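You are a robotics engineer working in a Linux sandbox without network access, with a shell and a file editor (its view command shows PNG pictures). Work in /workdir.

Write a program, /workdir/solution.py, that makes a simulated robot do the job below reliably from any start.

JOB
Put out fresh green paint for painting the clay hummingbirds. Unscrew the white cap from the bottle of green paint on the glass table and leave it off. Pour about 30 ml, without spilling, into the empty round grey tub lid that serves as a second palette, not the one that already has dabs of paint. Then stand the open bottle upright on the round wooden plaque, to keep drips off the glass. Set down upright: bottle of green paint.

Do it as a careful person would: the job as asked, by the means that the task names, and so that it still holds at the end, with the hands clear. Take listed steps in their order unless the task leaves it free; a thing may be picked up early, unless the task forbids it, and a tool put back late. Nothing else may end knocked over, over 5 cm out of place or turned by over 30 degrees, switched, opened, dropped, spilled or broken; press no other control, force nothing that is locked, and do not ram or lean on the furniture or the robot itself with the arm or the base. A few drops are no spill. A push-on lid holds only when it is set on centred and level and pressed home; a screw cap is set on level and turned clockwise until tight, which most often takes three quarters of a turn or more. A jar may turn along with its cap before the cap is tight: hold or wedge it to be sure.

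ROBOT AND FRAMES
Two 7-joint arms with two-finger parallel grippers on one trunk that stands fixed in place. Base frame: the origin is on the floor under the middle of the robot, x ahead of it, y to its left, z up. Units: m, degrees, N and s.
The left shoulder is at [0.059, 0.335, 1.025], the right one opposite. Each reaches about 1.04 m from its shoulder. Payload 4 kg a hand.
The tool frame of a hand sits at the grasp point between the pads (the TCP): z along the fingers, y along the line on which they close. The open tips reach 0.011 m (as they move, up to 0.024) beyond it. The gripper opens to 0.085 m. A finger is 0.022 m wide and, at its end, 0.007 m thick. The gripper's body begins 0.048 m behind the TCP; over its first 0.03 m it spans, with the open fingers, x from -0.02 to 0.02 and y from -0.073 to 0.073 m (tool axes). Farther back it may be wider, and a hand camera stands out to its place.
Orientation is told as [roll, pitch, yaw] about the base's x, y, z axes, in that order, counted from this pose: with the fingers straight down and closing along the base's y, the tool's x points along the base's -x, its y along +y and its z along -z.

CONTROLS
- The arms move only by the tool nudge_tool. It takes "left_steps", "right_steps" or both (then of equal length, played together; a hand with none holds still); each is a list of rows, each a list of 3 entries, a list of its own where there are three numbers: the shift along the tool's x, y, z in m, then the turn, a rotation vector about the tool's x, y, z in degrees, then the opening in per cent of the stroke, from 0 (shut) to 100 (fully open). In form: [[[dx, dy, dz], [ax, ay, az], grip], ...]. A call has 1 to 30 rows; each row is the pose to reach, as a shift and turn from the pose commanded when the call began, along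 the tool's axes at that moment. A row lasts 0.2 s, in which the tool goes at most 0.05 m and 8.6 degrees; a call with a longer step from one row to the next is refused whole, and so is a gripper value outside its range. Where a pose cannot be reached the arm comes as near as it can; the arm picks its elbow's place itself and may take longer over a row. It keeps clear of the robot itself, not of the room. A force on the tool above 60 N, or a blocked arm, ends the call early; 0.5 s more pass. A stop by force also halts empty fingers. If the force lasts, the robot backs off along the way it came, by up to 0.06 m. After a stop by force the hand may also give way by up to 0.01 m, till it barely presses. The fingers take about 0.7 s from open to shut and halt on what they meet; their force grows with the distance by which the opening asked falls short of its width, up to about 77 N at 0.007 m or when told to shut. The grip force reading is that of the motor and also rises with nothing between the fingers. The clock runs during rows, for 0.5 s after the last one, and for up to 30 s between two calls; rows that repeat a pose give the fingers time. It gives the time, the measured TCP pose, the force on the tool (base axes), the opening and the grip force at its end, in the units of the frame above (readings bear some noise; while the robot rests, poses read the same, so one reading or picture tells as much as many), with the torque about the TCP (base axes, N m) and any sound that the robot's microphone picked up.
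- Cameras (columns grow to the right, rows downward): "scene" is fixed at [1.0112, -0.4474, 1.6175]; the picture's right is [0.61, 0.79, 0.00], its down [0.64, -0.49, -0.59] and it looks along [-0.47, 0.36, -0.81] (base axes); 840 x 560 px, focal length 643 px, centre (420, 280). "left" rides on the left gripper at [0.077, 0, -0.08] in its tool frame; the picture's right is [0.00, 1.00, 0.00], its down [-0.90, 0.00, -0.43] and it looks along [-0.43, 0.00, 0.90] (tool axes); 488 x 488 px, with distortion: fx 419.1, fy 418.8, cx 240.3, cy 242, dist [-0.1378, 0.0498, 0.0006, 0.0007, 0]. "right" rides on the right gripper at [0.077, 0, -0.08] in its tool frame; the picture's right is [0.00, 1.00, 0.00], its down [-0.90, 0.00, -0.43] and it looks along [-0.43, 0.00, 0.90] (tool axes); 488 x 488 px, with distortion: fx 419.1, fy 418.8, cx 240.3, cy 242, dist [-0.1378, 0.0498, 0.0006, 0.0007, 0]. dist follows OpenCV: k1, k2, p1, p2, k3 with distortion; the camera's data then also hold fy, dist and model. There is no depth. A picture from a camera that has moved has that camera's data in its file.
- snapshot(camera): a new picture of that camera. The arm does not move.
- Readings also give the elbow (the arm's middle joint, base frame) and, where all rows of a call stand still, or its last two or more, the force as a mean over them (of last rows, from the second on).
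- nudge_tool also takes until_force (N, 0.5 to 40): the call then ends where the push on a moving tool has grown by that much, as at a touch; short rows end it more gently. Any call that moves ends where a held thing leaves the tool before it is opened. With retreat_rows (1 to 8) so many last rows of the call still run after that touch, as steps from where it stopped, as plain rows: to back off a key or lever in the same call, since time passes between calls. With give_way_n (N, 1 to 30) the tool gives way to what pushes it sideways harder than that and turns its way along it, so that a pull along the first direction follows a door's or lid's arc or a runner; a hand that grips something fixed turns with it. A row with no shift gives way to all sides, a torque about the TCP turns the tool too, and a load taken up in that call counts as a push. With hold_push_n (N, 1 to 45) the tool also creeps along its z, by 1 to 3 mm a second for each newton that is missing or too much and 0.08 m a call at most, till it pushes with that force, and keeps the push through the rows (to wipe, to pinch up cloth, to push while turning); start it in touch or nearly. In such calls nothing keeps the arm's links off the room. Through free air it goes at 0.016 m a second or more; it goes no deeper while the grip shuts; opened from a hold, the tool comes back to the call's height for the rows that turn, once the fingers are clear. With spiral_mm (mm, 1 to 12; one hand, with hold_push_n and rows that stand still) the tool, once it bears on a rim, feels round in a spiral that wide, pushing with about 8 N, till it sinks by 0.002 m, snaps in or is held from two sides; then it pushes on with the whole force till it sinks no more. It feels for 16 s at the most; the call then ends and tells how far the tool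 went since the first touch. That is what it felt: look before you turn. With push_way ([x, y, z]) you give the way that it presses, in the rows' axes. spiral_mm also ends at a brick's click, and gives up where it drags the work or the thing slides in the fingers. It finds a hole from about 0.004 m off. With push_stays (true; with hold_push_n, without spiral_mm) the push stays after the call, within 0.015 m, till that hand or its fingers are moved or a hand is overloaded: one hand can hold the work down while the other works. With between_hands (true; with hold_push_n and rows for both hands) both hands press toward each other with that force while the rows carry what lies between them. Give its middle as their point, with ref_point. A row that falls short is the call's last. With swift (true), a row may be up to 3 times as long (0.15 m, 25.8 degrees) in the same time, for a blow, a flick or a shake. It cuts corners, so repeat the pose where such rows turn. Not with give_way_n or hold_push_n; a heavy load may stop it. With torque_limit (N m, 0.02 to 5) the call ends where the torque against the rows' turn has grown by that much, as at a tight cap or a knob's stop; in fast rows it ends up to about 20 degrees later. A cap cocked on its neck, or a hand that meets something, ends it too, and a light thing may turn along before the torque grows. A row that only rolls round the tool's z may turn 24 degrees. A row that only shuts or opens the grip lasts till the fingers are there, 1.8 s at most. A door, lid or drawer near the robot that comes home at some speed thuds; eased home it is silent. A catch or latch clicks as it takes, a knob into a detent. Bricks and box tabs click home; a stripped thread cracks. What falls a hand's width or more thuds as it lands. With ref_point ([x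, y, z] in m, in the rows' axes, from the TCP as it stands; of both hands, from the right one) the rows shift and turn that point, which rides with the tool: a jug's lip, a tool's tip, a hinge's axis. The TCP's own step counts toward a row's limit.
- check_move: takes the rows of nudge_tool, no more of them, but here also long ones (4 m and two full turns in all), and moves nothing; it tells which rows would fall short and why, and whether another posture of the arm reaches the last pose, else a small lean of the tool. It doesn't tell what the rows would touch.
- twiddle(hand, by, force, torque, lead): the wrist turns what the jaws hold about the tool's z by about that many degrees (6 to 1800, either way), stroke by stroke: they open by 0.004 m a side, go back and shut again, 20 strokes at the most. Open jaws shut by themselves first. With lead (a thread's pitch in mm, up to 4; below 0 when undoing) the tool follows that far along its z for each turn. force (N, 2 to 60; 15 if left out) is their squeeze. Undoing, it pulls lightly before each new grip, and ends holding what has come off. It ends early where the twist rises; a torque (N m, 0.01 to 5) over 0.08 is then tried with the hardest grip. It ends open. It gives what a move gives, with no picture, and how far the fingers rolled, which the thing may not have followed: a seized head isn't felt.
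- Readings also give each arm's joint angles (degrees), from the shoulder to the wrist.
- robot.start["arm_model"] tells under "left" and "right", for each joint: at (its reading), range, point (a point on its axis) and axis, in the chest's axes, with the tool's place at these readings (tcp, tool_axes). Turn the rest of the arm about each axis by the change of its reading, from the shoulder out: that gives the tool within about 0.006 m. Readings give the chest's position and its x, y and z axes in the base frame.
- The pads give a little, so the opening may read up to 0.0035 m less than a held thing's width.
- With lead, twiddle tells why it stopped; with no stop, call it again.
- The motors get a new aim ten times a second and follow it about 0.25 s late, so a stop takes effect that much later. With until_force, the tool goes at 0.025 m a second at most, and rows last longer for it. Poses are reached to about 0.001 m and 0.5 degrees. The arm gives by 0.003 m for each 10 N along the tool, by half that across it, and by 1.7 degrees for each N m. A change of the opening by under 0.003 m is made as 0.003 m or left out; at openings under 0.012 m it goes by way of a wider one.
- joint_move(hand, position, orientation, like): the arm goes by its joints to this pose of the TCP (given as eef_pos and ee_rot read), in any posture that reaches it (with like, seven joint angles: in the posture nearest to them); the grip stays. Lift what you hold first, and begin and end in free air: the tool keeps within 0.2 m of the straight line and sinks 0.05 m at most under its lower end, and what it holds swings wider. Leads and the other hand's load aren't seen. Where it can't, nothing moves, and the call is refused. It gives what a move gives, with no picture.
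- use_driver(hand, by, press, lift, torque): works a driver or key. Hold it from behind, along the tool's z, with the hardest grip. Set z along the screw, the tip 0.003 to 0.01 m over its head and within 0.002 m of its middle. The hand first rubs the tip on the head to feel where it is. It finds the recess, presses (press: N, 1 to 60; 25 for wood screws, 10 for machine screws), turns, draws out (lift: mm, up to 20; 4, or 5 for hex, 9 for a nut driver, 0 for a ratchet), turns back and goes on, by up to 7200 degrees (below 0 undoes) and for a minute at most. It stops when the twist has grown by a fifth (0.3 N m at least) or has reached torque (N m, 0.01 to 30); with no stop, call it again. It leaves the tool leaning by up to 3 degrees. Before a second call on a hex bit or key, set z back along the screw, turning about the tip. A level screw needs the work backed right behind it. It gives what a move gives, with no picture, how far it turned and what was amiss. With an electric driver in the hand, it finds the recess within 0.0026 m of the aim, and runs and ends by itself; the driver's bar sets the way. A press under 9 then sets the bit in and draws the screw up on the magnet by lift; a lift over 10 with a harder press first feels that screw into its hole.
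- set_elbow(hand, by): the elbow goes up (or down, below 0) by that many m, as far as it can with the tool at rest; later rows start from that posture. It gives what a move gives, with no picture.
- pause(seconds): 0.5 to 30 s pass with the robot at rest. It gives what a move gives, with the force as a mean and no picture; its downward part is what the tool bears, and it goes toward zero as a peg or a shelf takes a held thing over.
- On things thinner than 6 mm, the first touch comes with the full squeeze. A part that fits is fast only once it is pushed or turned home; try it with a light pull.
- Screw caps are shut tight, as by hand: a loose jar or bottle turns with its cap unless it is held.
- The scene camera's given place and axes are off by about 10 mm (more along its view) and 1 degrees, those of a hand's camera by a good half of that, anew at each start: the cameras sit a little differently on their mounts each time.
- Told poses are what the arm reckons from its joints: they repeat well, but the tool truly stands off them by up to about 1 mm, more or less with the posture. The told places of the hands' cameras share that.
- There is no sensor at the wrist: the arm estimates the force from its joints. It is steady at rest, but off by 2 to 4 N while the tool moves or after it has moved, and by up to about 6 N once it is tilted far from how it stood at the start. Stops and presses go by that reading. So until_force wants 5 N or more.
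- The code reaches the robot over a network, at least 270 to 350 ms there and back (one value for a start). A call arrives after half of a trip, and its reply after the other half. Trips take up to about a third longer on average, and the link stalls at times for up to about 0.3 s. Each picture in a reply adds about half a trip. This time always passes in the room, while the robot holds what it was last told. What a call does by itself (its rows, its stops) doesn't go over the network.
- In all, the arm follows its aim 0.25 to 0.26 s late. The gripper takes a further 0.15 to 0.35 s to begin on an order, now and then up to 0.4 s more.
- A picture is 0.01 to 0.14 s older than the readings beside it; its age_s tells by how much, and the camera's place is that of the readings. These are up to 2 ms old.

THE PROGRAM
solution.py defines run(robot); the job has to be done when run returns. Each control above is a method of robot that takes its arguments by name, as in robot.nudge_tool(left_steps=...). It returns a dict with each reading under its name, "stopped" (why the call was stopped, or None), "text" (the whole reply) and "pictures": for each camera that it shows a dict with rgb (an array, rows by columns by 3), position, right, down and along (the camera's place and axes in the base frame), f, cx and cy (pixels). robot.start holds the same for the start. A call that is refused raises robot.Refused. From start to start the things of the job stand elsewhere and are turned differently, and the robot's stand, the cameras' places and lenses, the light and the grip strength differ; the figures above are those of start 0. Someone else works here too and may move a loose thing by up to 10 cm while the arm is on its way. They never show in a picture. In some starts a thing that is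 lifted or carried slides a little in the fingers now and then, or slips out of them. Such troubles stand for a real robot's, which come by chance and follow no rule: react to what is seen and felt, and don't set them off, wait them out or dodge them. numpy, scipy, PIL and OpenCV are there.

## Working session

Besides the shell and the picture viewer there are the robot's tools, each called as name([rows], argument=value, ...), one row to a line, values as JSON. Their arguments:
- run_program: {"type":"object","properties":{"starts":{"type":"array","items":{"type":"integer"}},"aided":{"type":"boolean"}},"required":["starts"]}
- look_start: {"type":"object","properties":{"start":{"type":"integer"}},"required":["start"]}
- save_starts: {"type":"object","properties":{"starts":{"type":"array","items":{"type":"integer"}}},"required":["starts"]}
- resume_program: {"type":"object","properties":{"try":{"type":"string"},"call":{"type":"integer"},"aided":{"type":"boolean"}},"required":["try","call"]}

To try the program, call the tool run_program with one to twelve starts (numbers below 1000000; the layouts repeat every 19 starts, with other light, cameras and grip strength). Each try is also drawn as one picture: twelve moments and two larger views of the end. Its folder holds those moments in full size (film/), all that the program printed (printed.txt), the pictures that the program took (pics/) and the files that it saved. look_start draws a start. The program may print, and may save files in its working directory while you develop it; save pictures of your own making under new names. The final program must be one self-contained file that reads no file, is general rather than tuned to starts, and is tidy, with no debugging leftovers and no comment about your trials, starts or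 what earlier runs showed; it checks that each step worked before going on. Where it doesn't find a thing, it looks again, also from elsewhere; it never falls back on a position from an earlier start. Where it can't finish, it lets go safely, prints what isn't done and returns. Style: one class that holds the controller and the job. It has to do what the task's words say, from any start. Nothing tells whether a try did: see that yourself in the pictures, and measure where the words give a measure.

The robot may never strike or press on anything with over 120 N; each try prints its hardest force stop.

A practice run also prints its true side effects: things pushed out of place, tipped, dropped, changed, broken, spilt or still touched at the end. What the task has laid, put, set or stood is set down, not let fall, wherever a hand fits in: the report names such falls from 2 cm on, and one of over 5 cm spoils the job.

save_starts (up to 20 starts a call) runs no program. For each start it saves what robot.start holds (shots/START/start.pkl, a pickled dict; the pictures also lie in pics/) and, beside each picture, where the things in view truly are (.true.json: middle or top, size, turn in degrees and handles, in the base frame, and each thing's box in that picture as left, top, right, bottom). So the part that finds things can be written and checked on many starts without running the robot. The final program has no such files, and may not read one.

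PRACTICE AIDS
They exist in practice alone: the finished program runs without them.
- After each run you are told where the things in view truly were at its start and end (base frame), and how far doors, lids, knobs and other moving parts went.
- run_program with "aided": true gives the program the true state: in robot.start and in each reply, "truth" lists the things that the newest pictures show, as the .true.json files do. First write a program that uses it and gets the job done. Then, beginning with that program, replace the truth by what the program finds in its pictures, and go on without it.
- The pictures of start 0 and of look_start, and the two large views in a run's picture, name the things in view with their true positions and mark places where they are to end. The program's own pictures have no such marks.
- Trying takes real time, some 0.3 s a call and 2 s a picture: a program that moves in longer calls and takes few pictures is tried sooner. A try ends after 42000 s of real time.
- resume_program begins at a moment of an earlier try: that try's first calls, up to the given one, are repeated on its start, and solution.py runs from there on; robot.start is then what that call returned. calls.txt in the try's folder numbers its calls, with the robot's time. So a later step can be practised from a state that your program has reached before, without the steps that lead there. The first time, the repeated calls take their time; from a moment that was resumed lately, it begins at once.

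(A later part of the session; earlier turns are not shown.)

```bash
cd /workdir; sed -n 740,1040p solution.py
```

```text
        self.move(self.holder, *self.holding_pose(goal + 0.010 * UP, heading), step=0.008, degrees=3.0)
        above = self.lower_to_touch(self.holder, self.holding_pose(goal, heading)[0][2])
        self.check_hold()
        foot = self.bottle_pose()[0]
        self.lifted = above < -0.007 or abs(foot[2] - goal[2]) > 0.006
        self.assume("bottle", at_height(foot, goal[2]), 0.004)
        return not self.lifted

    def put_bottle_down(self, cost):
        """Stands the bottle on a free spot near by, and lets go of it."""
        foot = self.bottle_pose()[0]
        spot, heading = self.plan_standing(self.holder, lambda spot: cost(spot) + apart(spot, foot) / 0.1)
        self.carry(spot, heading, self.check_hold)
        if not self.set_down(spot):
            raise RuntimeError("the bottle does not stand on the table")
        self.release()

    def release(self):
        """Opens the hand that holds the bottle and backs it out."""
        hand, foot = self.holder, self.bottle_pose()[0]
        if self.lifted:
            self.assume("bottle", at_height(foot, TABLE))
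        self.holder, self.lifted = None, False
        self.grip(hand, OPEN)
        place, axes = self.pose(hand)
        heading = bearing(axes[:, 2])
        for back, up, pitch in APPROACH[-3::-2]:
            away = place - back * level(heading) + up * UP
            self.follow(hand, self.line(hand, away, pointing(heading, pitch), 0.02, 5.0))

    # ------------------------------------------------------------------ the job

    def survey(self):
        """Finds the front of the table and the three things."""
        views = []
        for hand in OTHER:
            self.swing(hand, *self.camera_pose(np.array([0.74, -0.22 * INWARD[hand], TABLE]), 0, 64, 0.56))
            views.append(self.look(hand))
        for thing in THINGS:
            if not any([self.sight(view, thing) for view in views]):
                self.find(thing)
        self.front = self.find_front(views) or min(place[0] for place in self.places.values()) + 0.01

    def uncap(self):
        """One hand holds the bottle on the table while the other unscrews the cap and sets it aside."""
        self.take_bottle()
        helper, start = OTHER[self.holder], self.places["bottle"]
        if self.cap_strain(helper, start) > 0.5:
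            spot, heading = self.plan_standing(
                self.holder, lambda spot: self.cap_strain(helper, spot) + apart(spot, start) / 0.2)
            self.carry(spot, heading, self.check_firm_hold)
            if not self.set_down(spot):
                raise RuntimeError("the bottle does not stand on the table")
            if self.slide() > 0.45:  # a fresh grip lets it stand quite upright
                self.release()
                self.take_bottle(OTHER[helper])
        self.reach_for_cap(helper)
        self.unscrew(helper)
        self.put_cap_down(helper)

    def reach_for_cap(self, hand):
        """Centres the hand on the cap from two opposite views, and lowers the fingers around it."""
        heading = bearing(self.pose(self.holder)[1][:, 2])
        over = (CAP_GRASP_HEIGHT + 0.04) * UP
        self.grip(hand, AROUND_CAP)
        self.travel(hand, self.places["bottle"] + over, pointing(heading - 80, 90))
        for roll in (80, 0):
            if not self.sight(self.look(hand), "bottle"):
                raise RuntimeError("the cap is not seen from above")
            self.move(hand, self.places["bottle"] + over, pointing(heading + roll, 90))
        self.sight(self.look(self.holder), "bottle")
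        down = self.line(hand, self.places["bottle"] + CAP_GRASP_HEIGHT * UP, self.pose(hand)[1], 0.005, 5.0)
        if self.follow(hand, down, until_force=12.0):
            raise RuntimeError("the fingers do not get around the cap")

    def unscrew(self, hand):
        """Turns the cap till it is off its thread, lifts it and looks at the neck."""
        self.grips[hand] = ON_CAP
        for _ in range(3):
            self.call("twiddle", hand=hand, by=-720, force=30, lead=-3)
            if self.holds(hand, "cap"):
                break
        else:
            raise RuntimeError("the cap does not come off its thread")
        place, axes = self.pose(hand)
        stopped = self.follow(hand, self.line(hand, place + 0.03 * UP, axes, 0.005, 5.0), until_force=12.0)
        if (stopped and self.holds(hand, "cap")) or not self.neck_is_bare():
            raise RuntimeError("the cap is still on the bottle")
        self.capped = False

    def neck_is_bare(self):
        """Whether the holding hand's camera sees the green neck where the white cap was."""
        foot, axes = self.bottle_pose()
        side = np.array([[-MOUTH_RADIUS, y, z] for y in (-0.003, 0.003) for z in (0.111, 0.114, 0.117)])
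        return np.median(tones(self.colours_at(self.look(self.holder), foot + side @ axes.T))[2]) > 0.09

    def put_cap_down(self, hand):
        """Sets the cap on the glass, on the hand's own side of the bottle and out of the bottle's way."""
        lid, plaque, bottle = (self.places[thing] for thing in THINGS)
        spots = self.free_spots(RADIUS["cap"], {"lid": 0.06, "plaque": 0.06, "bottle": 0.11})
        across = ramp((bottle - spots)[:, 1] * INWARD[hand], 0.08, 0.0)
        aside = np.minimum(from_segment(spots, bottle, lid), from_segment(spots, lid, plaque))
        strains = [3 * self.strain(hand, [(spot + 0.16 * UP, FINGERS_DOWN)]) for spot in spots]
        spot = spots[np.argmin(apart(spots, bottle) / 0.1 + 50 * across + 2 * ramp(aside, 0.07, 0.03) + strains)]
        self.move(hand, at_height(spot, self.pose(hand)[0][2]), step=0.025)
        self.move(hand, spot + 0.04 * UP, step=0.025)
        self.lower_to_touch(hand, TABLE + CAP_GRASP_HEIGHT - CAP_FOOT)
        if self.holds(hand, "cap"):
            self.assume("cap", spot)
        else:
            print("The cap slipped out of the fingers.")
        self.grip(hand, AROUND_CAP)
        self.rise(hand, TABLE + 0.12)
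        self.grip(hand, OPEN)

    def pour(self):
        """Takes the bottle over the lid and doses the paint while the other hand watches the puddle."""
        self.find("lid")
        for _ in range(4):
            self.take_bottle(self.best_hand(lambda hand: self.plan_pour(hand)[0]))
            lid, watcher = self.places["lid"], OTHER[self.holder]
            _, toward, watch = self.plan_pour(self.holder)
            self.carry(lid - MOUTH_RADIUS * level(toward[0]), toward[0] - 90 * toward[1], self.check_firm_hold)
            self.travel(watcher, *watch)
            try:
                self.tilt_to(SAFE_TILT, lid, toward)
                self.check_firm_hold()
                if self.sight(self.look(watcher), "lid") and apart(lid, self.places["lid"]) < 0.015:
                    lid = self.places["lid"]
                    self.poured = self.dose(lid, toward)
            finally:
                self.tilt_to(0.0, lid, toward)
            lost = not self.poured and not self.sight(self.look(watcher), "lid")
            self.rise(watcher, CLEAR)
            if self.poured:
                return
            if lost:
                self.find_again("lid")
        raise RuntimeError("the lid does not stay in its place")

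    def find_again(self, thing):
        """Stands the bottle well away from where a thing was, and looks for that with both hands free."""
        place = self.places[thing]
        self.put_bottle_down(lambda spot: 100.0 * (apart(spot, place) < RADIUS[thing] + 0.14))
        self.find(thing)

    def tilt_to(self, tilt, lid, toward, rest=0):
        """Turns the bottle about its lip, which stays over the lid's middle, and rests for so many rows."""
        tilts = np.linspace(self.tilt, tilt, int(abs(tilt - self.tilt) / 4) + 2)[1:].tolist() + [tilt] * rest
        self.tilt, toward = tilt, self.within_reach(lid, toward)
        poses = [self.pour_pose(lid, toward, angle, self.in_hand) for angle in tilts]
        stopped = self.follow(self.holder, self.line(self.holder, *poses[0], 0.01, 5.0) + poses[1:])
        if stopped or not self.is_at(self.holder, *poses[-1], within=0.008):
            raise RuntimeError(f"the pouring hand does not get to its pose: {stopped or 'it is out of reach'}")

    def within_reach(self, lid, toward):
        """The way to tilt, turned as far as the arm needs it with the bottle as it now lies in the fingers."""
        planned, side = toward
        for heading in planned + side * np.arange(30):
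            poses = [self.pour_pose(lid, (heading, side), tilt, self.in_hand) for tilt in (60, 90, 120)]
            if max(self.stretch(self.holder, *pose) for pose in poses) < 0.718:
                break
        return heading, side

    def measure_paint(self):
        """The millilitres in the lid, or None if the lid has been moved."""
        view = self.look(OTHER[self.holder])
        foot = self.search(view, "lid")
        if foot is None or apart(foot, self.places["lid"]) > 0.012:
            return None
        self.millilitres = (self.puddle_area(view) / PUDDLE) ** 1.25
        return self.millilitres

    def dose(self, lid, toward):
        """Pours, lets the puddle settle and tops it up till it is right. Returns False if the lid is moved."""
        self.pouring = True
        for _ in range(20):
            if self.measure_paint() is None:
                return False
            if self.millilitres > DOSE - SHORTFALL:
                return True
            self.trickle(lid, toward)
            self.tilt_to(SAFE_TILT, lid, toward)
            self.call("pause", seconds=6)
        raise RuntimeError("the puddle does not grow")

    def trickle(self, lid, toward):
        """Keeps up a thin stream by tilting on from the last tilt, little by little, till the dose is all but out.

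        It also ends where the stream stalls. Thick paint that is tilted much further from rest comes in a gush,
        so the next trickle begins only a little past the tilt at which it last flowed.
        """
        clock, tilt, flowing = self.state["clock"], self.last_tilt, self.last_tilt
        while tilt < FULL_TILT:
            self.tilt_to(tilt, lid, toward, rest=2)
            before, amount = self.millilitres, self.measure_paint()
            if amount is None:
                return
            gain, period, clock = amount - before, self.state["clock"] - clock, self.state["clock"]
            if gain > 0.5 or amount == 0:
                flowing = tilt
            self.last_tilt = min(tilt, flowing + (DOSE - amount) / 15)
            if amount + gain / 2 + AFTERFLOW > DOSE or tilt > flowing + 2:
                return
            wanted = np.clip((DOSE - amount) / 9, 0.75, 1.4)  # ml a second
            longest = np.clip((DOSE - amount) / 10, 0.3, 1.2)  # degrees; each lets out about 4.5 ml
            tilt += 3.0 if amount == 0 else np.clip(1.7 * wanted - 0.9 * gain / period, 0.0, longest)
            self.check_firm_hold(slack=1.6)
        raise RuntimeError("the bottle gives no more paint")

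    def stand_on_plaque(self):
        """Sets the bottle on the middle of the plaque, watched from the side, and looks at the result."""
        for _ in range(5):
            self.take_bottle(self.best_hand(lambda hand: self.plan_heading(hand, self.places["plaque"])[0]))
            plaque, watcher = self.places["plaque"], OTHER[self.holder]
            if self.hover_over_plaque() and self.lower_onto_plaque():
                break
            self.rise(watcher, CLEAR)
            if apart(plaque, self.places["plaque"]) < 0.012:
                self.find_again("plaque")
        else:
            raise RuntimeError("the bottle could not be brought over the plaque")
        self.release()
        views = [self.look(hand) for hand in OTHER]
        self.rise(watcher, CLEAR)
        seen = [any([self.sight(view, thing) for view in views]) for thing in ("plaque", "bottle")]
        if not all(seen) or apart(self.places["bottle"], self.places["plaque"]) > 0.018:
            raise RuntimeError("the bottle is not seen on the plaque")
        self.stood = True

    def hover_over_plaque(self):
        """Carries the bottle to the plaque's place. Returns whether the other hand sees it still there."""
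        plaque, watcher, inward = self.places["plaque"], OTHER[self.holder], INWARD[self.holder]
        heading = self.plan_heading(self.holder, plaque)[1]
        self.carry(plaque, heading, self.check_firm_hold)
        self.travel(watcher, *self.plan_watch(watcher, plaque, heading - 85 * inward, 36, 0.34)[1])
        seen = self.sight(self.look(watcher), "plaque")
        if not seen:  # the bottle and its shadow may hide it
            self.carry(plaque - [0, 0.1 * inward, 0], heading, self.check_firm_hold)
            seen = self.sight(self.look(watcher), "plaque")
            self.carry(plaque, heading, self.check_firm_hold)
        return seen and apart(plaque, self.places["plaque"]) < 0.012

    def lower_onto_plaque(self):
        """Returns whether the bottle came to stand at the plaque's height and on its middle."""
        stands = self.set_down(self.places["plaque"] + PLAQUE_HEIGHT * UP)
        self.sight(self.look(OTHER[self.holder]), "plaque")
        return stands and apart(self.places["bottle"], self.places["plaque"]) < 0.012

    def let_go(self):
        """Sets down what the hands hold, and takes them out of the way."""
        for hand in OTHER:
            if hand != self.holder:
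                if self.holds(hand, "cap") and not self.capped:
                    self.put_cap_down(hand)
                self.grip(hand, OPEN)
                self.rise(hand, CLEAR)
        if self.holder and self.lifted and self.holds(self.holder, "bottle"):
            try:
                self.put_bottle_down(lambda spot: 0.0)
            except (RuntimeError, self.robot.Refused):
                if self.holds(self.holder, "bottle"):
                    self.lower_to_touch(self.holder, TABLE + GRASP_HEIGHT)
        if self.holder:
            self.release()

    def steps_left(self):
        missing = [thing for thing in THINGS if thing not in self.places]
        steps = [(missing or self.front is None, self.survey, "finding the things"),
                 (self.capped, self.uncap, "taking the cap off"),
                 (not self.poured, self.pour, "pouring the paint"),
                 (not self.stood, self.stand_on_plaque, "standing the bottle on the plaque")]
        return [(step, name) for is_open, step, name in steps if is_open]

    def run(self):
        """Does the steps in their order. After a setback it lets go and takes the step up again."""
        setbacks = 0
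        while self.steps_left() and setbacks < 10:
            step, name = self.steps_left()[0]
            if not self.attempt(step, name):
                setbacks += 1
                self.attempt(self.let_go, "letting go")
        left = "; ".join(name for _, name in self.steps_left())
        print(f"Not done: {left}." if left else "Done.", f"About {self.millilitres:.0f} ml of paint are in the lid.")

    @staticmethod
    def attempt(step, name):
        try:
            step()
        except Exception as setback:
            print(f"Setback in {name}: {setback}.")
            return False
        return True


def run(robot):
    PaintJob(robot).run()
```

run_program(starts=[124,125,126,127,128,129,130,131,132,133,134,135], aided=false)

```text
start 124: the program ran to its end; ended at 259 s after 131 calls; force stops 0; side effects: none; picture: runs/036_start124/film.png
truly, at the start (base frame, m): bottle of green paint middle [0.633, -0.015, 0.801], turned 151.0 degrees; spare tub lid middle [0.811, 0.03, 0.745], turned -88.0 degrees; round wooden plaque middle [0.667, -0.146, 0.746], turned 7.0 degrees; bottle cap middle [0.633, -0.015, 0.857], turned 151.0 degrees; bottle cap middle [0.905, -0.295, 0.857], turned -80.0 degrees; bottle cap middle [0.908, -0.23, 0.857], turned -100.0 degrees; bottle of yellow paint middle [0.905, -0.295, 0.801], turned -80.0 degrees; bottle of orange paint middle [0.908, -0.23, 0.801], turned -100.0 degrees; bottle cap middle [0.962, -0.285, 0.857], turned -70.0 degrees
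truly, at the end (base frame, m): bottle of green paint middle [0.668, -0.146, 0.813], turned 138.0 degrees; spare tub lid middle [0.811, 0.03, 0.745], turned -88.0 degrees; round wooden plaque middle [0.667, -0.146, 0.746], turned 7.0 degrees; bottle cap middle [0.658, 0.209, 0.749], turned 123.0 degrees; bottle cap middle [0.908, -0.23, 0.857], turned -100.0 degrees; bottle cap middle [0.905, -0.295, 0.857], turned -80.0 degrees; bottle of orange paint middle [0.908, -0.23, 0.801], turned -100.0 degrees; bottle of yellow paint middle [0.905, -0.295, 0.801], turned -80.0 degrees; bare clay hummingbird middle [1.023, 0.08, 0.764], turned -160.0 degrees; bottle cap middle [0.962, -0.285, 0.857], turned -70.0 degrees
Done. About 30 ml of paint are in the lid.

start 125: the program ran to its end; ended at 275 s after 135 calls; force stops 0; side effects: none; picture: runs/036_start125/film.png
truly, at the start (base frame, m): bottle of green paint middle [0.635, 0.04, 0.801], turned -52.0 degrees; spare tub lid middle [0.733, 0.266, 0.745], turned -73.0 degrees; round wooden plaque middle [0.638, -0.334, 0.746], turned 116.0 degrees; bottle cap middle [0.635, 0.04, 0.857], turned -52.0 degrees; wooden stirring stick middle [0.868, 0.189, 0.814], turned 8.0 degrees
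truly, at the end (base frame, m): bottle of green paint middle [0.636, -0.331, 0.813], turned -31.0 degrees; spare tub lid middle [0.733, 0.266, 0.745], turned -73.0 degrees; round wooden plaque middle [0.638, -0.334, 0.746], turned 116.0 degrees; bottle cap middle [0.855, -0.295, 0.857], turned -80.0 degrees; bottle of yellow paint middle [0.855, -0.295, 0.801], turned -80.0 degrees; bottle cap middle [0.858, -0.23, 0.857], turned -100.0 degrees; bottle of orange paint middle [0.858, -0.23, 0.801], turned -100.0 degrees; bottle cap middle [0.912, -0.285, 0.857], turned -70.0 degrees; bottle of blue paint middle [0.912, -0.285, 0.801], turned -70.0 degrees; turntable plate middle [0.92, -0.48, 0.787], turned to -0.0 degrees (shut 0.0, open 360.0); used-up paint tub middle [0.85, -0.605, 0.755], turned 20.0 degrees; painting turntable middle [0.92, -0.48, 0.76], turned 0.0 degrees; bottle cap middle [0.609, 0.18, 0.749], turned -100.0 degrees
truly, parts that move: turntable plate turns from 0 (shut) to 360 (open) degrees: -0 at the start, -0 to -0 on the way, -0 at the end
Done. About 29 ml of paint are in the lid.

start 126: the program ran to its end; ended at 256 s after 127 calls; force stops 0; side effects: none; picture: runs/036_start126/film.png
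truly, at the start (base frame, m): bottle of green paint middle [0.861, -0.253, 0.801], turned 126.0 degrees; spare tub lid middle [0.92, 0.008, 0.745], turned 7.0 degrees; round wooden plaque middle [0.735, -0.126, 0.746], turned -110.0 degrees; bottle cap middle [0.861, -0.253, 0.857], turned 126.0 degrees
truly, at the end (base frame, m): bottle of green paint middle [0.738, -0.124, 0.813], turned 122.0 degrees; spare tub lid middle [0.92, 0.008, 0.745], turned 7.0 degrees; round wooden plaque middle [0.735, -0.126, 0.746], turned -110.0 degrees; bottle cap middle [0.7, 0.31, 0.749], turned 103.0 degrees; wooden stirring stick middle [0.968, 0.189, 0.814], turned 8.0 degrees; bottle cap middle [0.958, -0.23, 0.857], turned -100.0 degrees; brush jar middle [0.98, 0.18, 0.797], turned 0.0 degrees; bottle cap middle [0.955, -0.295, 0.857], turned -80.0 degrees; bottle of orange paint middle [0.958, -0.23, 0.801], turned -100.0 degrees; bottle of yellow paint middle [0.955, -0.295, 0.801], turned -80.0 degrees; bottle cap middle [1.012, -0.285, 0.857], turned -70.0 degrees; pot lid middle [0.975, 0.33, 0.787], turned -90.0 degrees; bottle of blue paint middle [1.012, -0.285, 0.801], turned -70.0 degrees; pot of red paint middle [0.975, 0.33, 0.765], turned -90.0 degrees; bare clay hummingbird middle [1.073, 0.08, 0.764], turned -160.0 degrees
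truly, parts that move: turntable plate turns from 0 (shut) to 360 (open) degrees: -0 at the start, -0 to -0 on the way, -0 at the end; ink pad lid turns from 0 (shut) to 180 (open) degrees: -0 at the start, -0 to -0 on the way, -0 at the end
Done. About 28 ml of paint are in the lid.

start 127: the program ran to its end; ended at 302 s after 152 calls; force stops 0; side effects: none; picture: runs/036_start127/film.png
truly, at the start (base frame, m): bottle of green paint middle [0.829, 0.019, 0.801], turned 12.0 degrees; spare tub lid middle [0.684, 0.306, 0.745], turned -77.0 degrees; round wooden plaque middle [0.806, -0.394, 0.746], turned -127.0 degrees; bottle cap middle [0.829, 0.019, 0.857], turned 12.0 degrees
truly, at the end (base frame, m): bottle of green paint middle [0.806, -0.392, 0.813], turned -19.0 degrees; spare tub lid middle [0.684, 0.306, 0.745], turned -77.0 degrees; round wooden plaque middle [0.806, -0.394, 0.746], turned -127.0 degrees; bottle cap middle [0.908, -0.18, 0.857], turned -100.0 degrees; bottle cap middle [0.905, -0.245, 0.857], turned -80.0 degrees; bottle cap middle [0.962, -0.235, 0.857], turned -70.0 degrees; bottle of orange paint middle [0.908, -0.18, 0.801], turned -100.0 degrees; bottle of yellow paint middle [0.905, -0.245, 0.801], turned -80.0 degrees; turntable plate middle [0.97, -0.43, 0.787], turned to -0.0 degrees (shut 0.0, open 360.0); bottle of blue paint middle [0.962, -0.235, 0.801], turned -70.0 degrees; used-up paint tub middle [0.9, -0.555, 0.755], turned 20.0 degrees; painting turntable middle [0.97, -0.43, 0.76], turned 0.0 degrees
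truly, parts that move: turntable plate turns from 0 (shut) to 360 (open) degrees: -0 at the start, -0 to -0 on the way, -0 at the end; ink pad lid turns from 0 (shut) to 180 (open) degrees: -0 at the start, -0 to -0 on the way, -0 at the end
Done. About 31 ml of paint are in the lid.

start 128: the program ran to its end; ended at 317 s after 165 calls; force stops 0; side effects: none; picture: runs/036_start128/film.png
truly, at the start (base frame, m): bottle of green paint middle [0.744, -0.102, 0.801], turned -167.0 degrees; spare tub lid middle [0.7, 0.334, 0.745], turned -51.0 degrees; round wooden plaque middle [0.794, -0.383, 0.746], turned 4.0 degrees; bottle cap middle [0.744, -0.102, 0.857], turned -167.0 degrees
truly, at the end (base frame, m): bottle of green paint middle [0.793, -0.381, 0.813], turned -169.0 degrees; spare tub lid middle [0.7, 0.334, 0.745], turned -51.0 degrees; round wooden plaque middle [0.794, -0.383, 0.746], turned 4.0 degrees; bottle cap middle [0.905, -0.295, 0.857], turned -80.0 degrees; bottle cap middle [0.908, -0.23, 0.857], turned -100.0 degrees; bottle of yellow paint middle [0.905, -0.295, 0.801], turned -80.0 degrees; bottle of orange paint middle [0.908, -0.23, 0.801], turned -100.0 degrees; bottle cap middle [0.962, -0.285, 0.857], turned -70.0 degrees; bottle of blue paint middle [0.962, -0.285, 0.801], turned -70.0 degrees; turntable plate middle [0.97, -0.48, 0.787], turned to -0.0 degrees (shut 0.0, open 360.0); painting turntable middle [0.97, -0.48, 0.76], turned 0.0 degrees; used-up paint tub middle [0.9, -0.605, 0.755], turned 20.0 degrees
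truly, parts that move: turntable plate turns from 0 (shut) to 360 (open) degrees: -0 at the start, -0 to -0 on the way, -0 at the end; ink pad lid turns from 0 (shut) to 180 (open) degrees: -0 at the start, -0 to -0 on the way, -0 at the end
Done. About 25 ml of paint are in the lid.

start 129: the program ran to its end; ended at 271 s after 128 calls; force stops 0; side effects: none; picture: runs/036_start129/film.png
truly, at the start (base frame, m): bottle of green paint middle [0.846, -0.095, 0.801], turned 171.0 degrees; spare tub lid middle [0.792, 0.241, 0.745], turned 179.0 degrees; round wooden plaque middle [0.801, -0.277, 0.746], turned -88.0 degrees; bottle cap middle [0.846, -0.095, 0.857], turned 171.0 degrees
truly, at the end (base frame, m): bottle of green paint middle [0.802, -0.275, 0.813], turned 168.0 degrees; spare tub lid middle [0.792, 0.241, 0.745], turned 179.0 degrees; round wooden plaque middle [0.801, -0.277, 0.746], turned -88.0 degrees; bottle cap middle [0.958, -0.13, 0.857], turned -100.0 degrees; bottle cap middle [0.955, -0.195, 0.857], turned -80.0 degrees; bottle of orange paint middle [0.958, -0.13, 0.801], turned -100.0 degrees; bottle of yellow paint middle [0.955, -0.195, 0.801], turned -80.0 degrees; bottle cap middle [1.012, -0.185, 0.857], turned -70.0 degrees; bottle of blue paint middle [1.012, -0.185, 0.801], turned -70.0 degrees; turntable plate middle [1.02, -0.38, 0.787], turned to -0.0 degrees (shut 0.0, open 360.0); used-up paint tub middle [0.95, -0.505, 0.755], turned 20.0 degrees; painting turntable middle [1.02, -0.38, 0.76], turned 0.0 degrees
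truly, parts that move: turntable plate turns from 0 (shut) to 360 (open) degrees: -0 at the start, -0 to -0 on the way, -0 at the end; ink pad lid turns from 0 (shut) to 180 (open) degrees: -0 at the start, -0 to -0 on the way, -0 at the end
Done. About 32 ml of paint are in the lid.

start 130: the program ran to its end; ended at 275 s after 138 calls; force stops 0; side effects: none; picture: runs/036_start130/film.png
truly, at the start (base frame, m): bottle of green paint middle [0.814, -0.004, 0.801], turned -150.0 degrees; spare tub lid middle [0.772, 0.219, 0.745], turned 35.0 degrees; round wooden plaque middle [0.69, -0.172, 0.746], turned 49.0 degrees; bottle cap middle [0.814, -0.004, 0.857], turned -150.0 degrees
truly, at the end (base frame, m): bottle of green paint middle [0.687, -0.171, 0.813], turned -176.0 degrees; spare tub lid middle [0.772, 0.219, 0.745], turned 35.0 degrees; round wooden plaque middle [0.69, -0.172, 0.746], turned 49.0 degrees; bottle cap middle [0.908, -0.13, 0.857], turned -100.0 degrees; bottle cap middle [0.905, -0.195, 0.857], turned -80.0 degrees; bottle cap middle [0.653, 0.24, 0.749], turned 172.0 degrees; bottle of yellow paint middle [0.905, -0.195, 0.801], turned -80.0 degrees; bottle of orange paint middle [0.908, -0.13, 0.801], turned -100.0 degrees; bottle cap middle [0.962, -0.185, 0.857], turned -70.0 degrees; wooden stirring stick middle [0.918, 0.289, 0.814], turned 8.0 degrees; bottle of blue paint middle [0.962, -0.185, 0.801], turned -70.0 degrees; brush jar middle [0.93, 0.28, 0.797], turned 0.0 degrees
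truly, parts that move: turntable plate turns from 0 (shut) to 360 (open) degrees: -0 at the start, -0 to -0 on the way, -0 at the end
Done. About 33 ml of paint are in the lid.

start 131: the program ran to its end; ended at 268 s after 136 calls; force stops 0; side effects: none; picture: runs/036_start131/film.png
truly, at the start (base frame, m): bottle of green paint middle [0.658, -0.22, 0.801], turned -65.0 degrees; spare tub lid middle [0.674, -0.032, 0.745], turned -66.0 degrees; round wooden plaque middle [0.689, -0.36, 0.746], turned -82.0 degrees; bottle cap middle [0.658, -0.22, 0.857], turned -65.0 degrees; bottle cap middle [0.905, -0.295, 0.857], turned -80.0 degrees
truly, at the end (base frame, m): bottle of green paint middle [0.691, -0.36, 0.813], turned -78.0 degrees; spare tub lid middle [0.674, -0.032, 0.745], turned -66.0 degrees; round wooden plaque middle [0.689, -0.36, 0.746], turned -82.0 degrees; bottle cap middle [0.905, -0.295, 0.857], turned -80.0 degrees; bottle of yellow paint middle [0.905, -0.295, 0.801], turned -80.0 degrees; bottle cap middle [0.908, -0.23, 0.857], turned -100.0 degrees; bottle of orange paint middle [0.908, -0.23, 0.801], turned -100.0 degrees; bottle cap middle [0.962, -0.285, 0.857], turned -70.0 degrees; used-up paint tub middle [0.9, -0.605, 0.755], turned 20.0 degrees; turntable plate middle [0.97, -0.48, 0.787], turned to -0.0 degrees (shut 0.0, open 360.0); bottle of blue paint middle [0.962, -0.285, 0.801], turned -70.0 degrees; painting turntable middle [0.97, -0.48, 0.76], turned 0.0 degrees
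truly, parts that move: turntable plate turns from 0 (shut) to 360 (open) degrees: -0 at the start, -0 to -0 on the way, -0 at the end
Done. About 31 ml of paint are in the lid.

start 132: the program ran to its end; ended at 276 s after 137 calls; force stops 0; side effects: none; picture: runs/036_start132/film.png
truly, at the start (base frame, m): bottle of green paint middle [0.675, 0.122, 0.801], turned 82.0 degrees; spare tub lid middle [0.765, 0.289, 0.745], turned 8.0 degrees; round wooden plaque middle [0.656, -0.345, 0.746], turned 48.0 degrees; bottle cap middle [0.675, 0.122, 0.857], turned 82.0 degrees
truly, at the end (base frame, m): bottle of green paint middle [0.655, -0.343, 0.813], turned 89.0 degrees; spare tub lid middle [0.765, 0.289, 0.745], turned 8.0 degrees; round wooden plaque middle [0.656, -0.345, 0.746], turned 48.0 degrees; bottle cap middle [0.905, -0.245, 0.857], turned -80.0 degrees; bottle of yellow paint middle [0.905, -0.245, 0.801], turned -80.0 degrees; bottle cap middle [0.908, -0.18, 0.857], turned -100.0 degrees; used-up paint tub middle [0.9, -0.555, 0.755], turned 20.0 degrees; turntable plate middle [0.97, -0.43, 0.787], turned to -0.0 degrees (shut 0.0, open 360.0); bottle of orange paint middle [0.908, -0.18, 0.801], turned -100.0 degrees; bottle cap middle [0.962, -0.235, 0.857], turned -70.0 degrees
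truly, parts that move: turntable plate turns from 0 (shut) to 360 (open) degrees: -0 at the start, -0 to -0 on the way, -0 at the end
Done. About 31 ml of paint are in the lid.

start 133: the program ran to its end; ended at 295 s after 145 calls; force stops 0; side effects: none; picture: runs/036_start133/film.png
truly, at the start (base frame, m): bottle of green paint middle [0.643, 0.093, 0.801], turned -91.0 degrees; spare tub lid middle [0.668, 0.294, 0.745], turned -1.0 degrees; round wooden plaque middle [0.696, -0.409, 0.746], turned 95.0 degrees; bottle cap middle [0.643, 0.093, 0.857], turned -91.0 degrees
truly, at the end (base frame, m): bottle of green paint middle [0.693, -0.408, 0.813], turned -89.0 degrees; spare tub lid middle [0.668, 0.294, 0.745], turned -1.0 degrees; round wooden plaque middle [0.696, -0.409, 0.746], turned 95.0 degrees; bottle cap middle [0.908, -0.23, 0.857], turned -100.0 degrees; bottle cap middle [0.905, -0.295, 0.857], turned -80.0 degrees; bottle of orange paint middle [0.908, -0.23, 0.801], turned -100.0 degrees; bottle of yellow paint middle [0.905, -0.295, 0.801], turned -80.0 degrees; bottle cap middle [0.962, -0.285, 0.857], turned -70.0 degrees; used-up paint tub middle [0.9, -0.605, 0.755], turned 20.0 degrees; turntable plate middle [0.97, -0.48, 0.787], turned to -0.0 degrees (shut 0.0, open 360.0); bottle of blue paint middle [0.962, -0.285, 0.801], turned -70.0 degrees; painting turntable middle [0.97, -0.48, 0.76], turned 0.0 degrees
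truly, parts that move: turntable plate turns from 0 (shut) to 360 (open) degrees: -0 at the start, -0 to -0 on the way, -0 at the end; ink pad lid turns from 0 (shut) to 180 (open) degrees: -0 at the start, -0 to -0 on the way, -0 at the end
Done. About 31 ml of paint are in the lid.

start 134: the program ran to its end; ended at 276 s after 141 calls; force stops 0; side effects: none; picture: runs/036_start134/film.png
truly, at the start (base frame, m): bottle of green paint middle [0.731, -0.215, 0.801], turned -50.0 degrees; spare tub lid middle [0.902, 0.04, 0.745], turned -168.0 degrees; round wooden plaque middle [0.742, -0.367, 0.746], turned 3.0 degrees; bottle cap middle [0.731, -0.215, 0.857], turned -50.0 degrees
truly, at the end (base frame, m): bottle of green paint middle [0.74, -0.367, 0.813], turned -28.0 degrees; spare tub lid middle [0.902, 0.04, 0.745], turned -168.0 degrees; round wooden plaque middle [0.742, -0.367, 0.746], turned 3.0 degrees; bottle cap middle [0.958, -0.23, 0.857], turned -100.0 degrees; bottle cap middle [0.955, -0.295, 0.857], turned -80.0 degrees; bottle of yellow paint middle [0.955, -0.295, 0.801], turned -80.0 degrees; bottle of orange paint middle [0.958, -0.23, 0.801], turned -100.0 degrees; bottle cap middle [1.012, -0.285, 0.857], turned -70.0 degrees; bottle of blue paint middle [1.012, -0.285, 0.801], turned -70.0 degrees; turntable plate middle [1.02, -0.48, 0.787], turned to -0.0 degrees (shut 0.0, open 360.0); used-up paint tub middle [0.95, -0.605, 0.755], turned 20.0 degrees; painting turntable middle [1.02, -0.48, 0.76], turned 0.0 degrees
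truly, parts that move: turntable plate turns from 0 (shut) to 360 (open) degrees: -0 at the start, -0 to -0 on the way, -0 at the end; ink pad lid turns from 0 (shut) to 180 (open) degrees: -0 at the start, -0 to -0 on the way, -0 at the end
Done. About 31 ml of paint are in the lid.

start 135: the program ran to its end; ended at 321 s after 168 calls; force stops 0; side effects: none; picture: runs/036_start135/film.png
truly, at the start (base frame, m): bottle of green paint middle [0.691, -0.131, 0.801], turned 73.0 degrees; spare tub lid middle [0.797, 0.203, 0.745], turned -165.0 degrees; round wooden plaque middle [0.794, -0.351, 0.746], turned 90.0 degrees; bottle cap middle [0.691, -0.131, 0.857], turned 73.0 degrees
truly, at the end (base frame, m): bottle of green paint middle [0.793, -0.351, 0.813], turned 73.0 degrees; spare tub lid middle [0.797, 0.203, 0.745], turned -165.0 degrees; round wooden plaque middle [0.794, -0.351, 0.746], turned 90.0 degrees; bottle cap middle [0.958, -0.18, 0.857], turned -100.0 degrees; bottle cap middle [0.955, -0.245, 0.857], turned -80.0 degrees; bottle of orange paint middle [0.958, -0.18, 0.801], turned -100.0 degrees; bottle cap middle [1.012, -0.235, 0.857], turned -70.0 degrees; bottle of yellow paint middle [0.955, -0.245, 0.801], turned -80.0 degrees; bottle of blue paint middle [1.012, -0.235, 0.801], turned -70.0 degrees; turntable plate middle [1.02, -0.43, 0.787], turned to -0.0 degrees (shut 0.0, open 360.0); used-up paint tub middle [0.95, -0.555, 0.755], turned 20.0 degrees; painting turntable middle [1.02, -0.43, 0.76], turned 0.0 degrees
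truly, parts that move: turntable plate turns from 0 (shut) to 360 (open) degrees: -0 at the start, -0 to -0 on the way, -0 at the end; ink pad lid turns from 0 (shut) to 180 (open) degrees: -0 at the start, -0 to -0 on the way, -0 at the end
Setback in standing the bottle on the plaque: the bottle has slid in the fingers.
Done. About 30 ml of paint are in the lid.
```

```bash
cd /workdir; cmp solution.py dev/final4.py && echo same; cd dev; python ends.py 036; ls -la a.jpg; cat ends.py; ls ../runs/036_start128 ../runs/036_start128/film; ls ../runs/036_start128/pics | tail -30
```

```text
same
-rw-r--r-- 1 agent agent 891948 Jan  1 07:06 a.jpg
import sys,glob,cv2,numpy as np
ims=[]
for d in sorted(glob.glob(f'/workdir/runs/{sys.argv[1]}_*')):
    f=sorted(glob.glob(d+'/film/*'))[-1]; im=cv2.imread(f); im=cv2.resize(im,(600,400),interpolation=cv2.INTER_AREA)
    cv2.putText(im,d.split('_')[-1],(5,18),0,.6,(0,255,255),2); ims.append(im)
while len(ims)%3: ims.append(np.zeros_like(ims[0]))
cv2.imwrite('/workdir/dev/a.jpg',np.vstack([np.hstack(ims[i:i+3]) for i in range(0,len(ims),3)]))
../runs/036_start128:
calls.txt
film
film.png
pics
printed.txt
solution.py

../runs/036_start128/film:
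00_0s.png
01_29s.png
02_42s.png
03_63s.png
04_114s.png
05_128s.png
06_158s.png
07_178s.png
08_212s.png
09_251s.png
10_279s.png
11_317s.png
155_left.json
155_left.png
156_right.json
156_right.png
159_left.json
159_left.png
163_left.json
163_left.png
167_right.json
167_right.png
169_right.json
169_right.png
172_right.json
172_right.png
174_right.json
174_right.png
176_right.json
176_right.png
178_right.json
178_right.png
182_left.json
182_left.png
185_right.json
185_right.png
186_left.json
186_left.png
190_left.json
190_left.png
191_right.json
191_right.png
```

View /workdir/runs/036_start128/film.png

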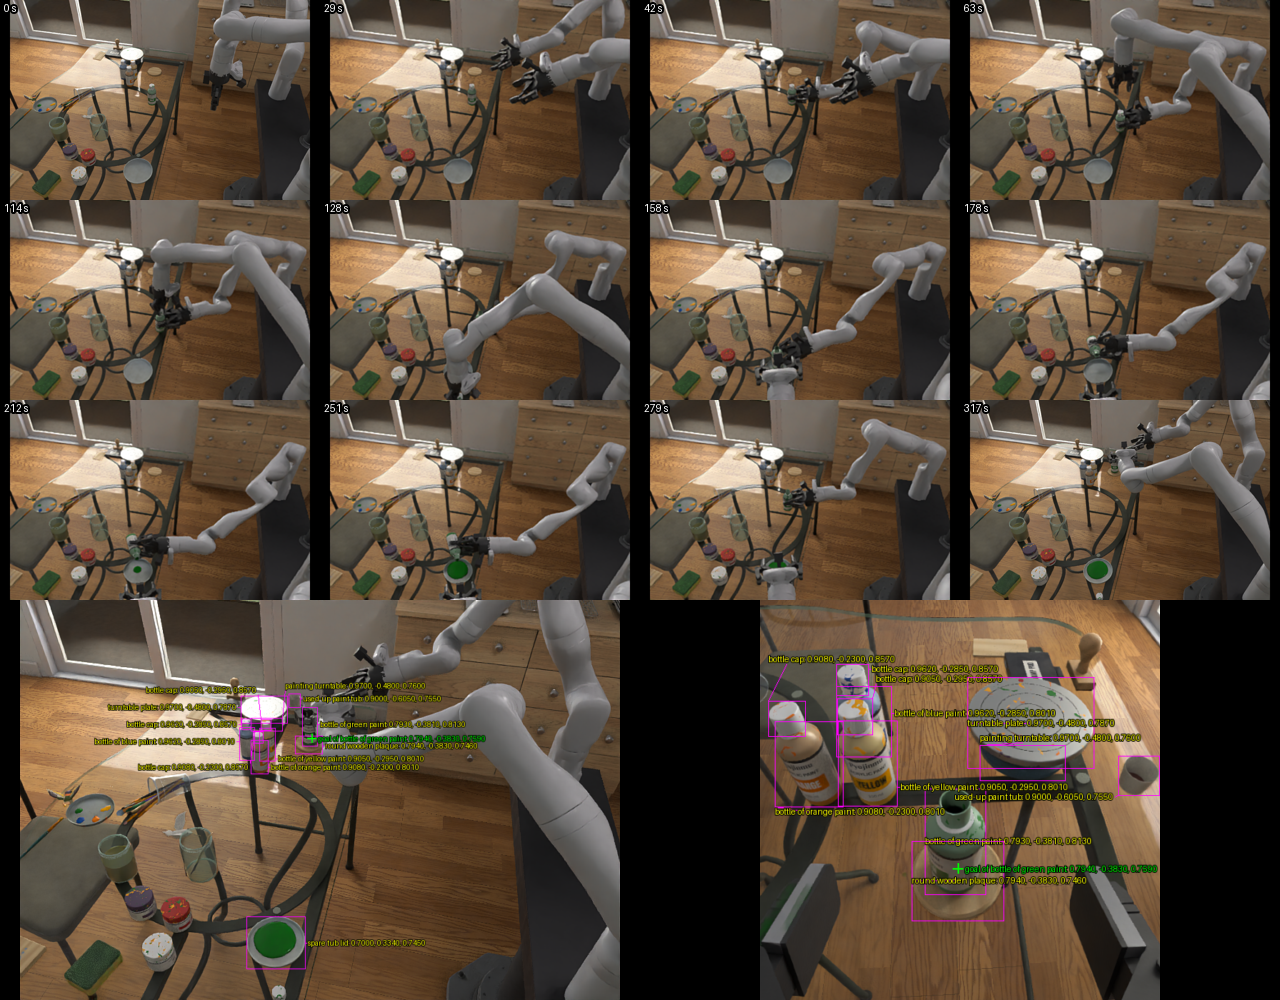

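View /workdir/dev/a.jpg

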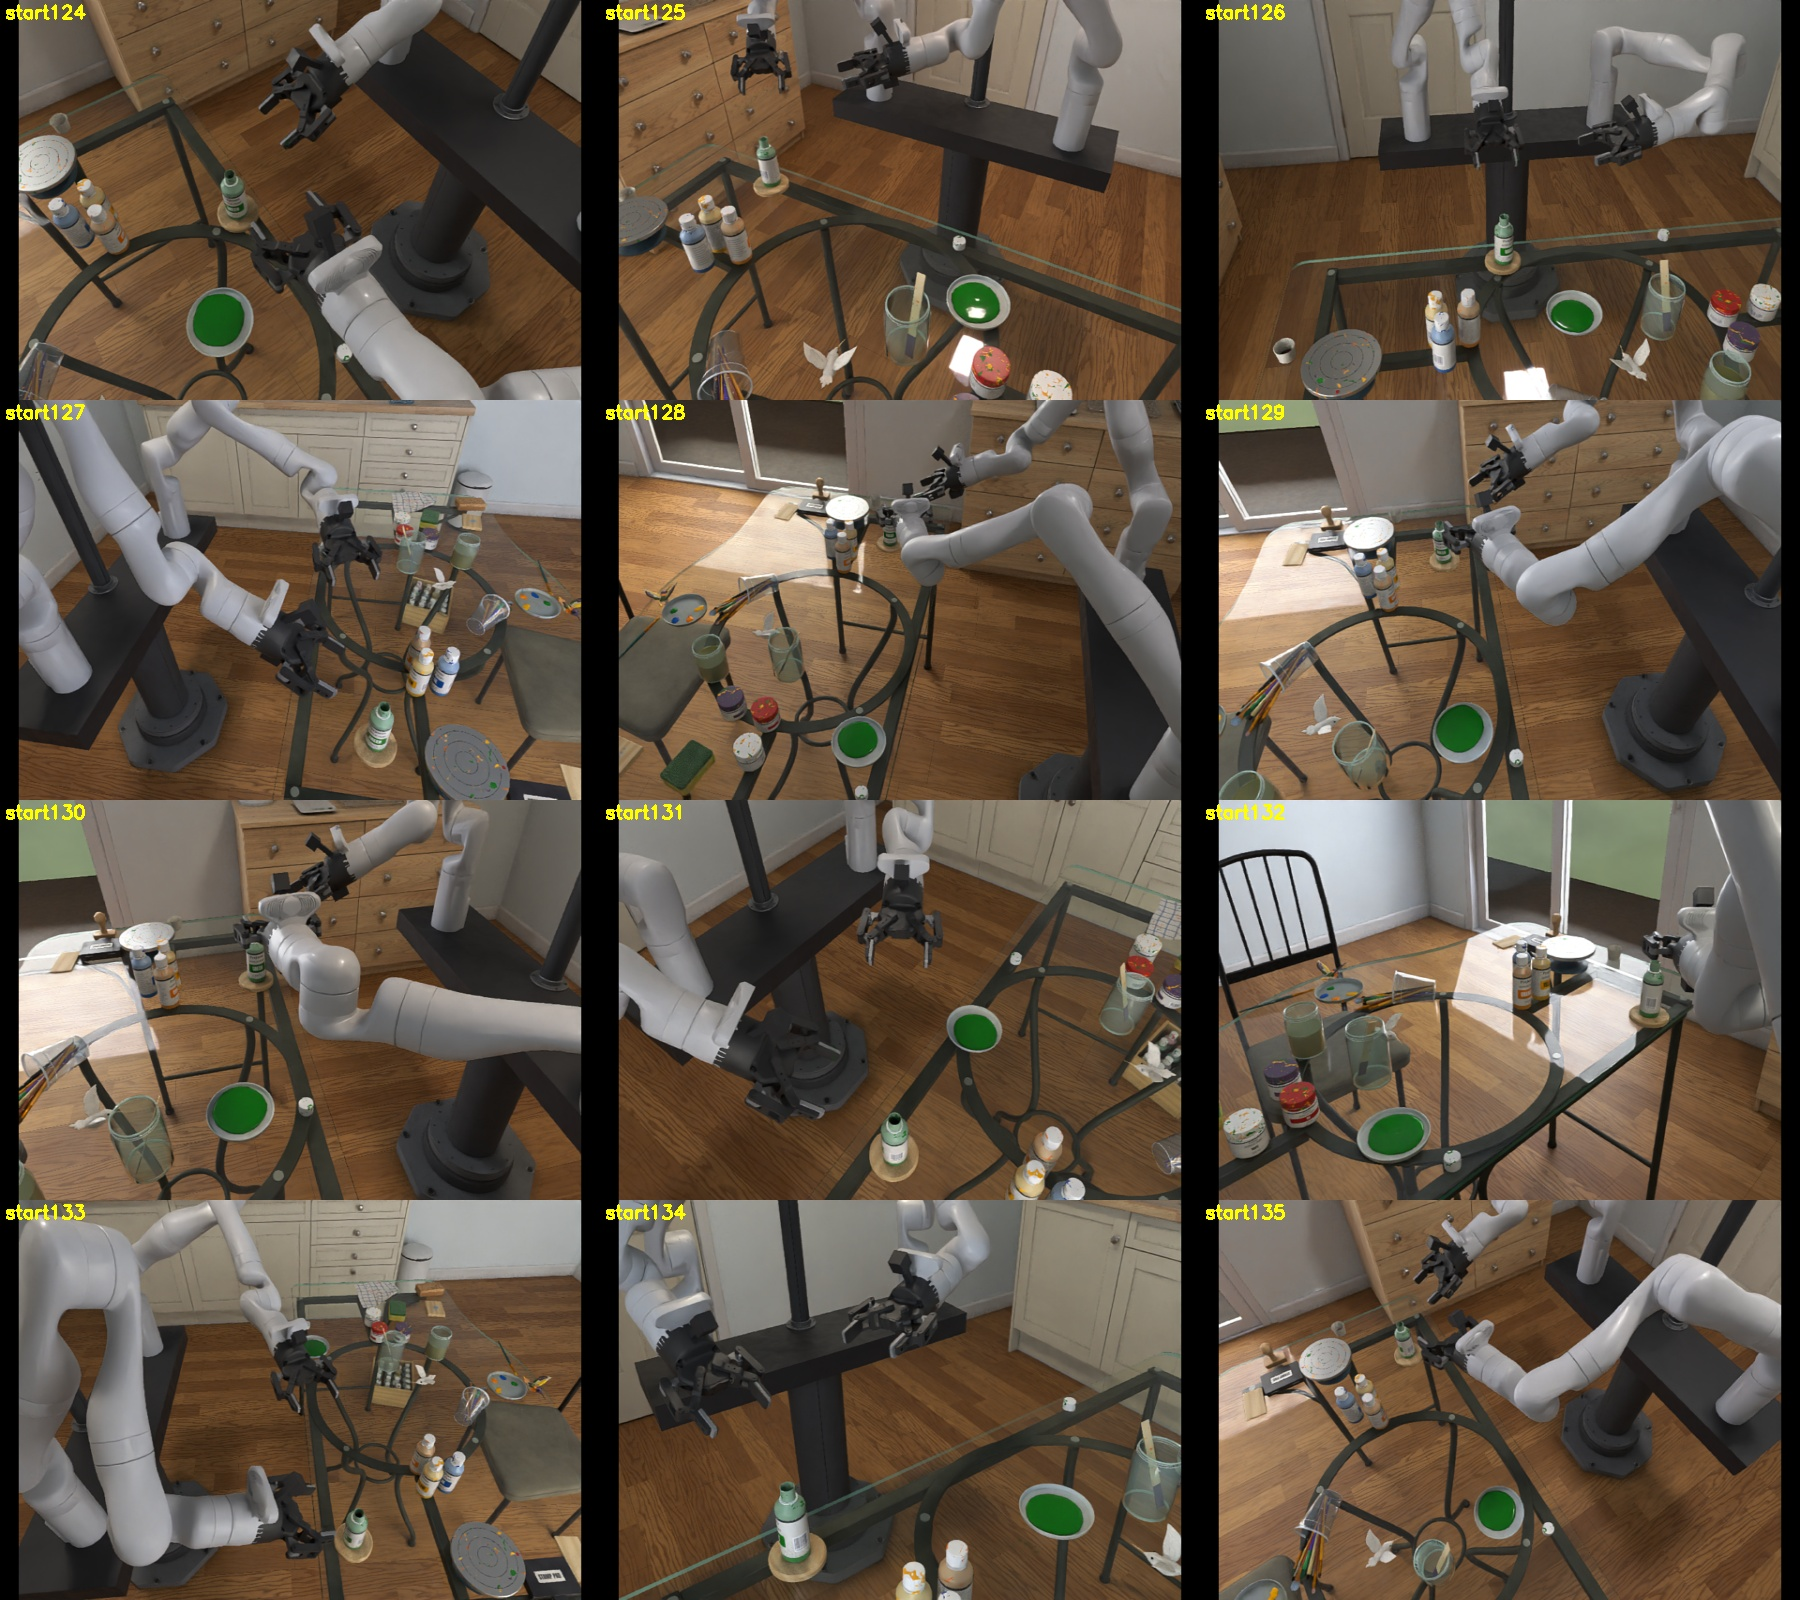

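```bash
cd /workdir; cat runs/036_start128/calls.txt | sed -n 60,150p | cut -c1-170; ls dev; cat mk.sh
```

```text
60 164.2 s snapshot
61 164.8 s snapshot
62 165.5 s snapshot
63 168.3 s nudge_tool
64 168.6 s snapshot
65 169.3 s snapshot
66 171.9 s nudge_tool
67 172.2 s snapshot
68 172.9 s snapshot
69 175.5 s nudge_tool
70 175.8 s snapshot
71 176.5 s snapshot
72 178.5 s nudge_tool
73 178.8 s snapshot
74 179.5 s snapshot
75 181.4 s nudge_tool
76 181.8 s snapshot
77 182.5 s snapshot
78 184.4 s nudge_tool
79 184.8 s snapshot
80 185.5 s snapshot
81 187.9 s nudge_tool
82 188.2 s snapshot
83 188.9 s snapshot
84 190.8 s nudge_tool
85 191.1 s snapshot
86 191.8 s snapshot
87 193.8 s nudge_tool
88 194.1 s snapshot
89 194.8 s snapshot
90 196.8 s nudge_tool
91 197.2 s snapshot
92 201.0 s nudge_tool
93 207.8 s pause
94 208.2 s snapshot
95 212.2 s nudge_tool
96 212.5 s snapshot
97 213.2 s snapshot
98 215.2 s nudge_tool
99 215.6 s snapshot
100 216.3 s snapshot
101 218.4 s nudge_tool
102 218.7 s snapshot
103 219.4 s snapshot
104 221.3 s nudge_tool
105 221.7 s snapshot
106 222.3 s snapshot
107 224.6 s nudge_tool
108 224.9 s snapshot
109 225.6 s snapshot
110 228.2 s nudge_tool
111 228.5 s snapshot
112 229.2 s snapshot
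113 231.7 s nudge_tool
114 232.0 s snapshot
115 232.7 s snapshot
116 235.3 s nudge_tool
117 235.6 s snapshot
118 236.3 s snapshot
119 238.3 s nudge_tool
120 238.6 s snapshot
121 239.3 s snapshot
122 241.3 s nudge_tool
123 241.6 s snapshot
124 242.3 s snapshot
125 244.3 s nudge_tool
126 244.6 s snapshot
127 245.3 s snapshot
128 247.3 s nudge_tool
129 247.6 s snapshot
130 248.3 s snapshot
131 250.3 s nudge_tool
132 250.7 s snapshot
133 251.4 s snapshot
134 253.3 s nudge_tool
135 253.7 s snapshot
136 257.9 s nudge_tool
137 264.7 s pause
138 265.0 s snapshot
139 268.8 s nudge_tool
140 270.9 s nudge_tool
141 273.1 s nudge_tool
142 273.5 s snapshot
143 276.0 s nudge_tool
144 276.4 s snapshot
145 278.9 s nudge_tool
146 279.2 s snapshot
147 281.8 s nudge_tool
148 282.1 s snapshot
149 284.9 s nudge_tool
150 285.2 s snapshot
A.py
B.py
a.jpg
b.jpg
ba.py
base.py
c.jpg
calib.py
chk.py
chk_lid.py
crop.py
dump.py
e1.py
e2.py
e3.py
e4.py
e5.py
e6.py
ends.py
fast.py
final1.py
final2.py
final3.py
final4.py
force.py
g1.py
g2.py
g3.py
g4.py
gather.py
h1.py
h2.py
h3.py
h4.py
h5.py
h6.py
h7.py
hand.py
holdseq.py
interrupt.py
lay.py
lib.py
log.txt
m0.jpg
m12.jpg
m18.jpg
m6.jpg
mont.py
mounts.pkl
mt.py
p1.py
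p2.py
plantest.py
pours.py
probe.py
pud.py
reach.py
regrip.py
s1.py
seq.py
show.py
skel.py
spots.py
stall.py
t1.py
t10.py
t11.py
t12.py
t2.py
t3.py
t4.py
t5.py
t6.py
t7.py
t8.py
t9.py
t9b.py
top.py
trace.py
v.py
wb.pkl
wb.py
wb2.py
wb3.py
wb4.py
wb5.py
#!/bin/bash
# mk.sh [extra files]: no argument builds the final program
cd /workdir
(cat src/00_head.py; echo; echo "class PaintJob:"; cat src/05*.py src/[1-8]*.py; if [ $# = 0 ]; then cat src/90_run.py; else cat "$@"; fi) > solution.py
python -m pyflakes solution.py 2>/dev/null; python -c "import ast;ast.parse(open('solution.py').read())"
```

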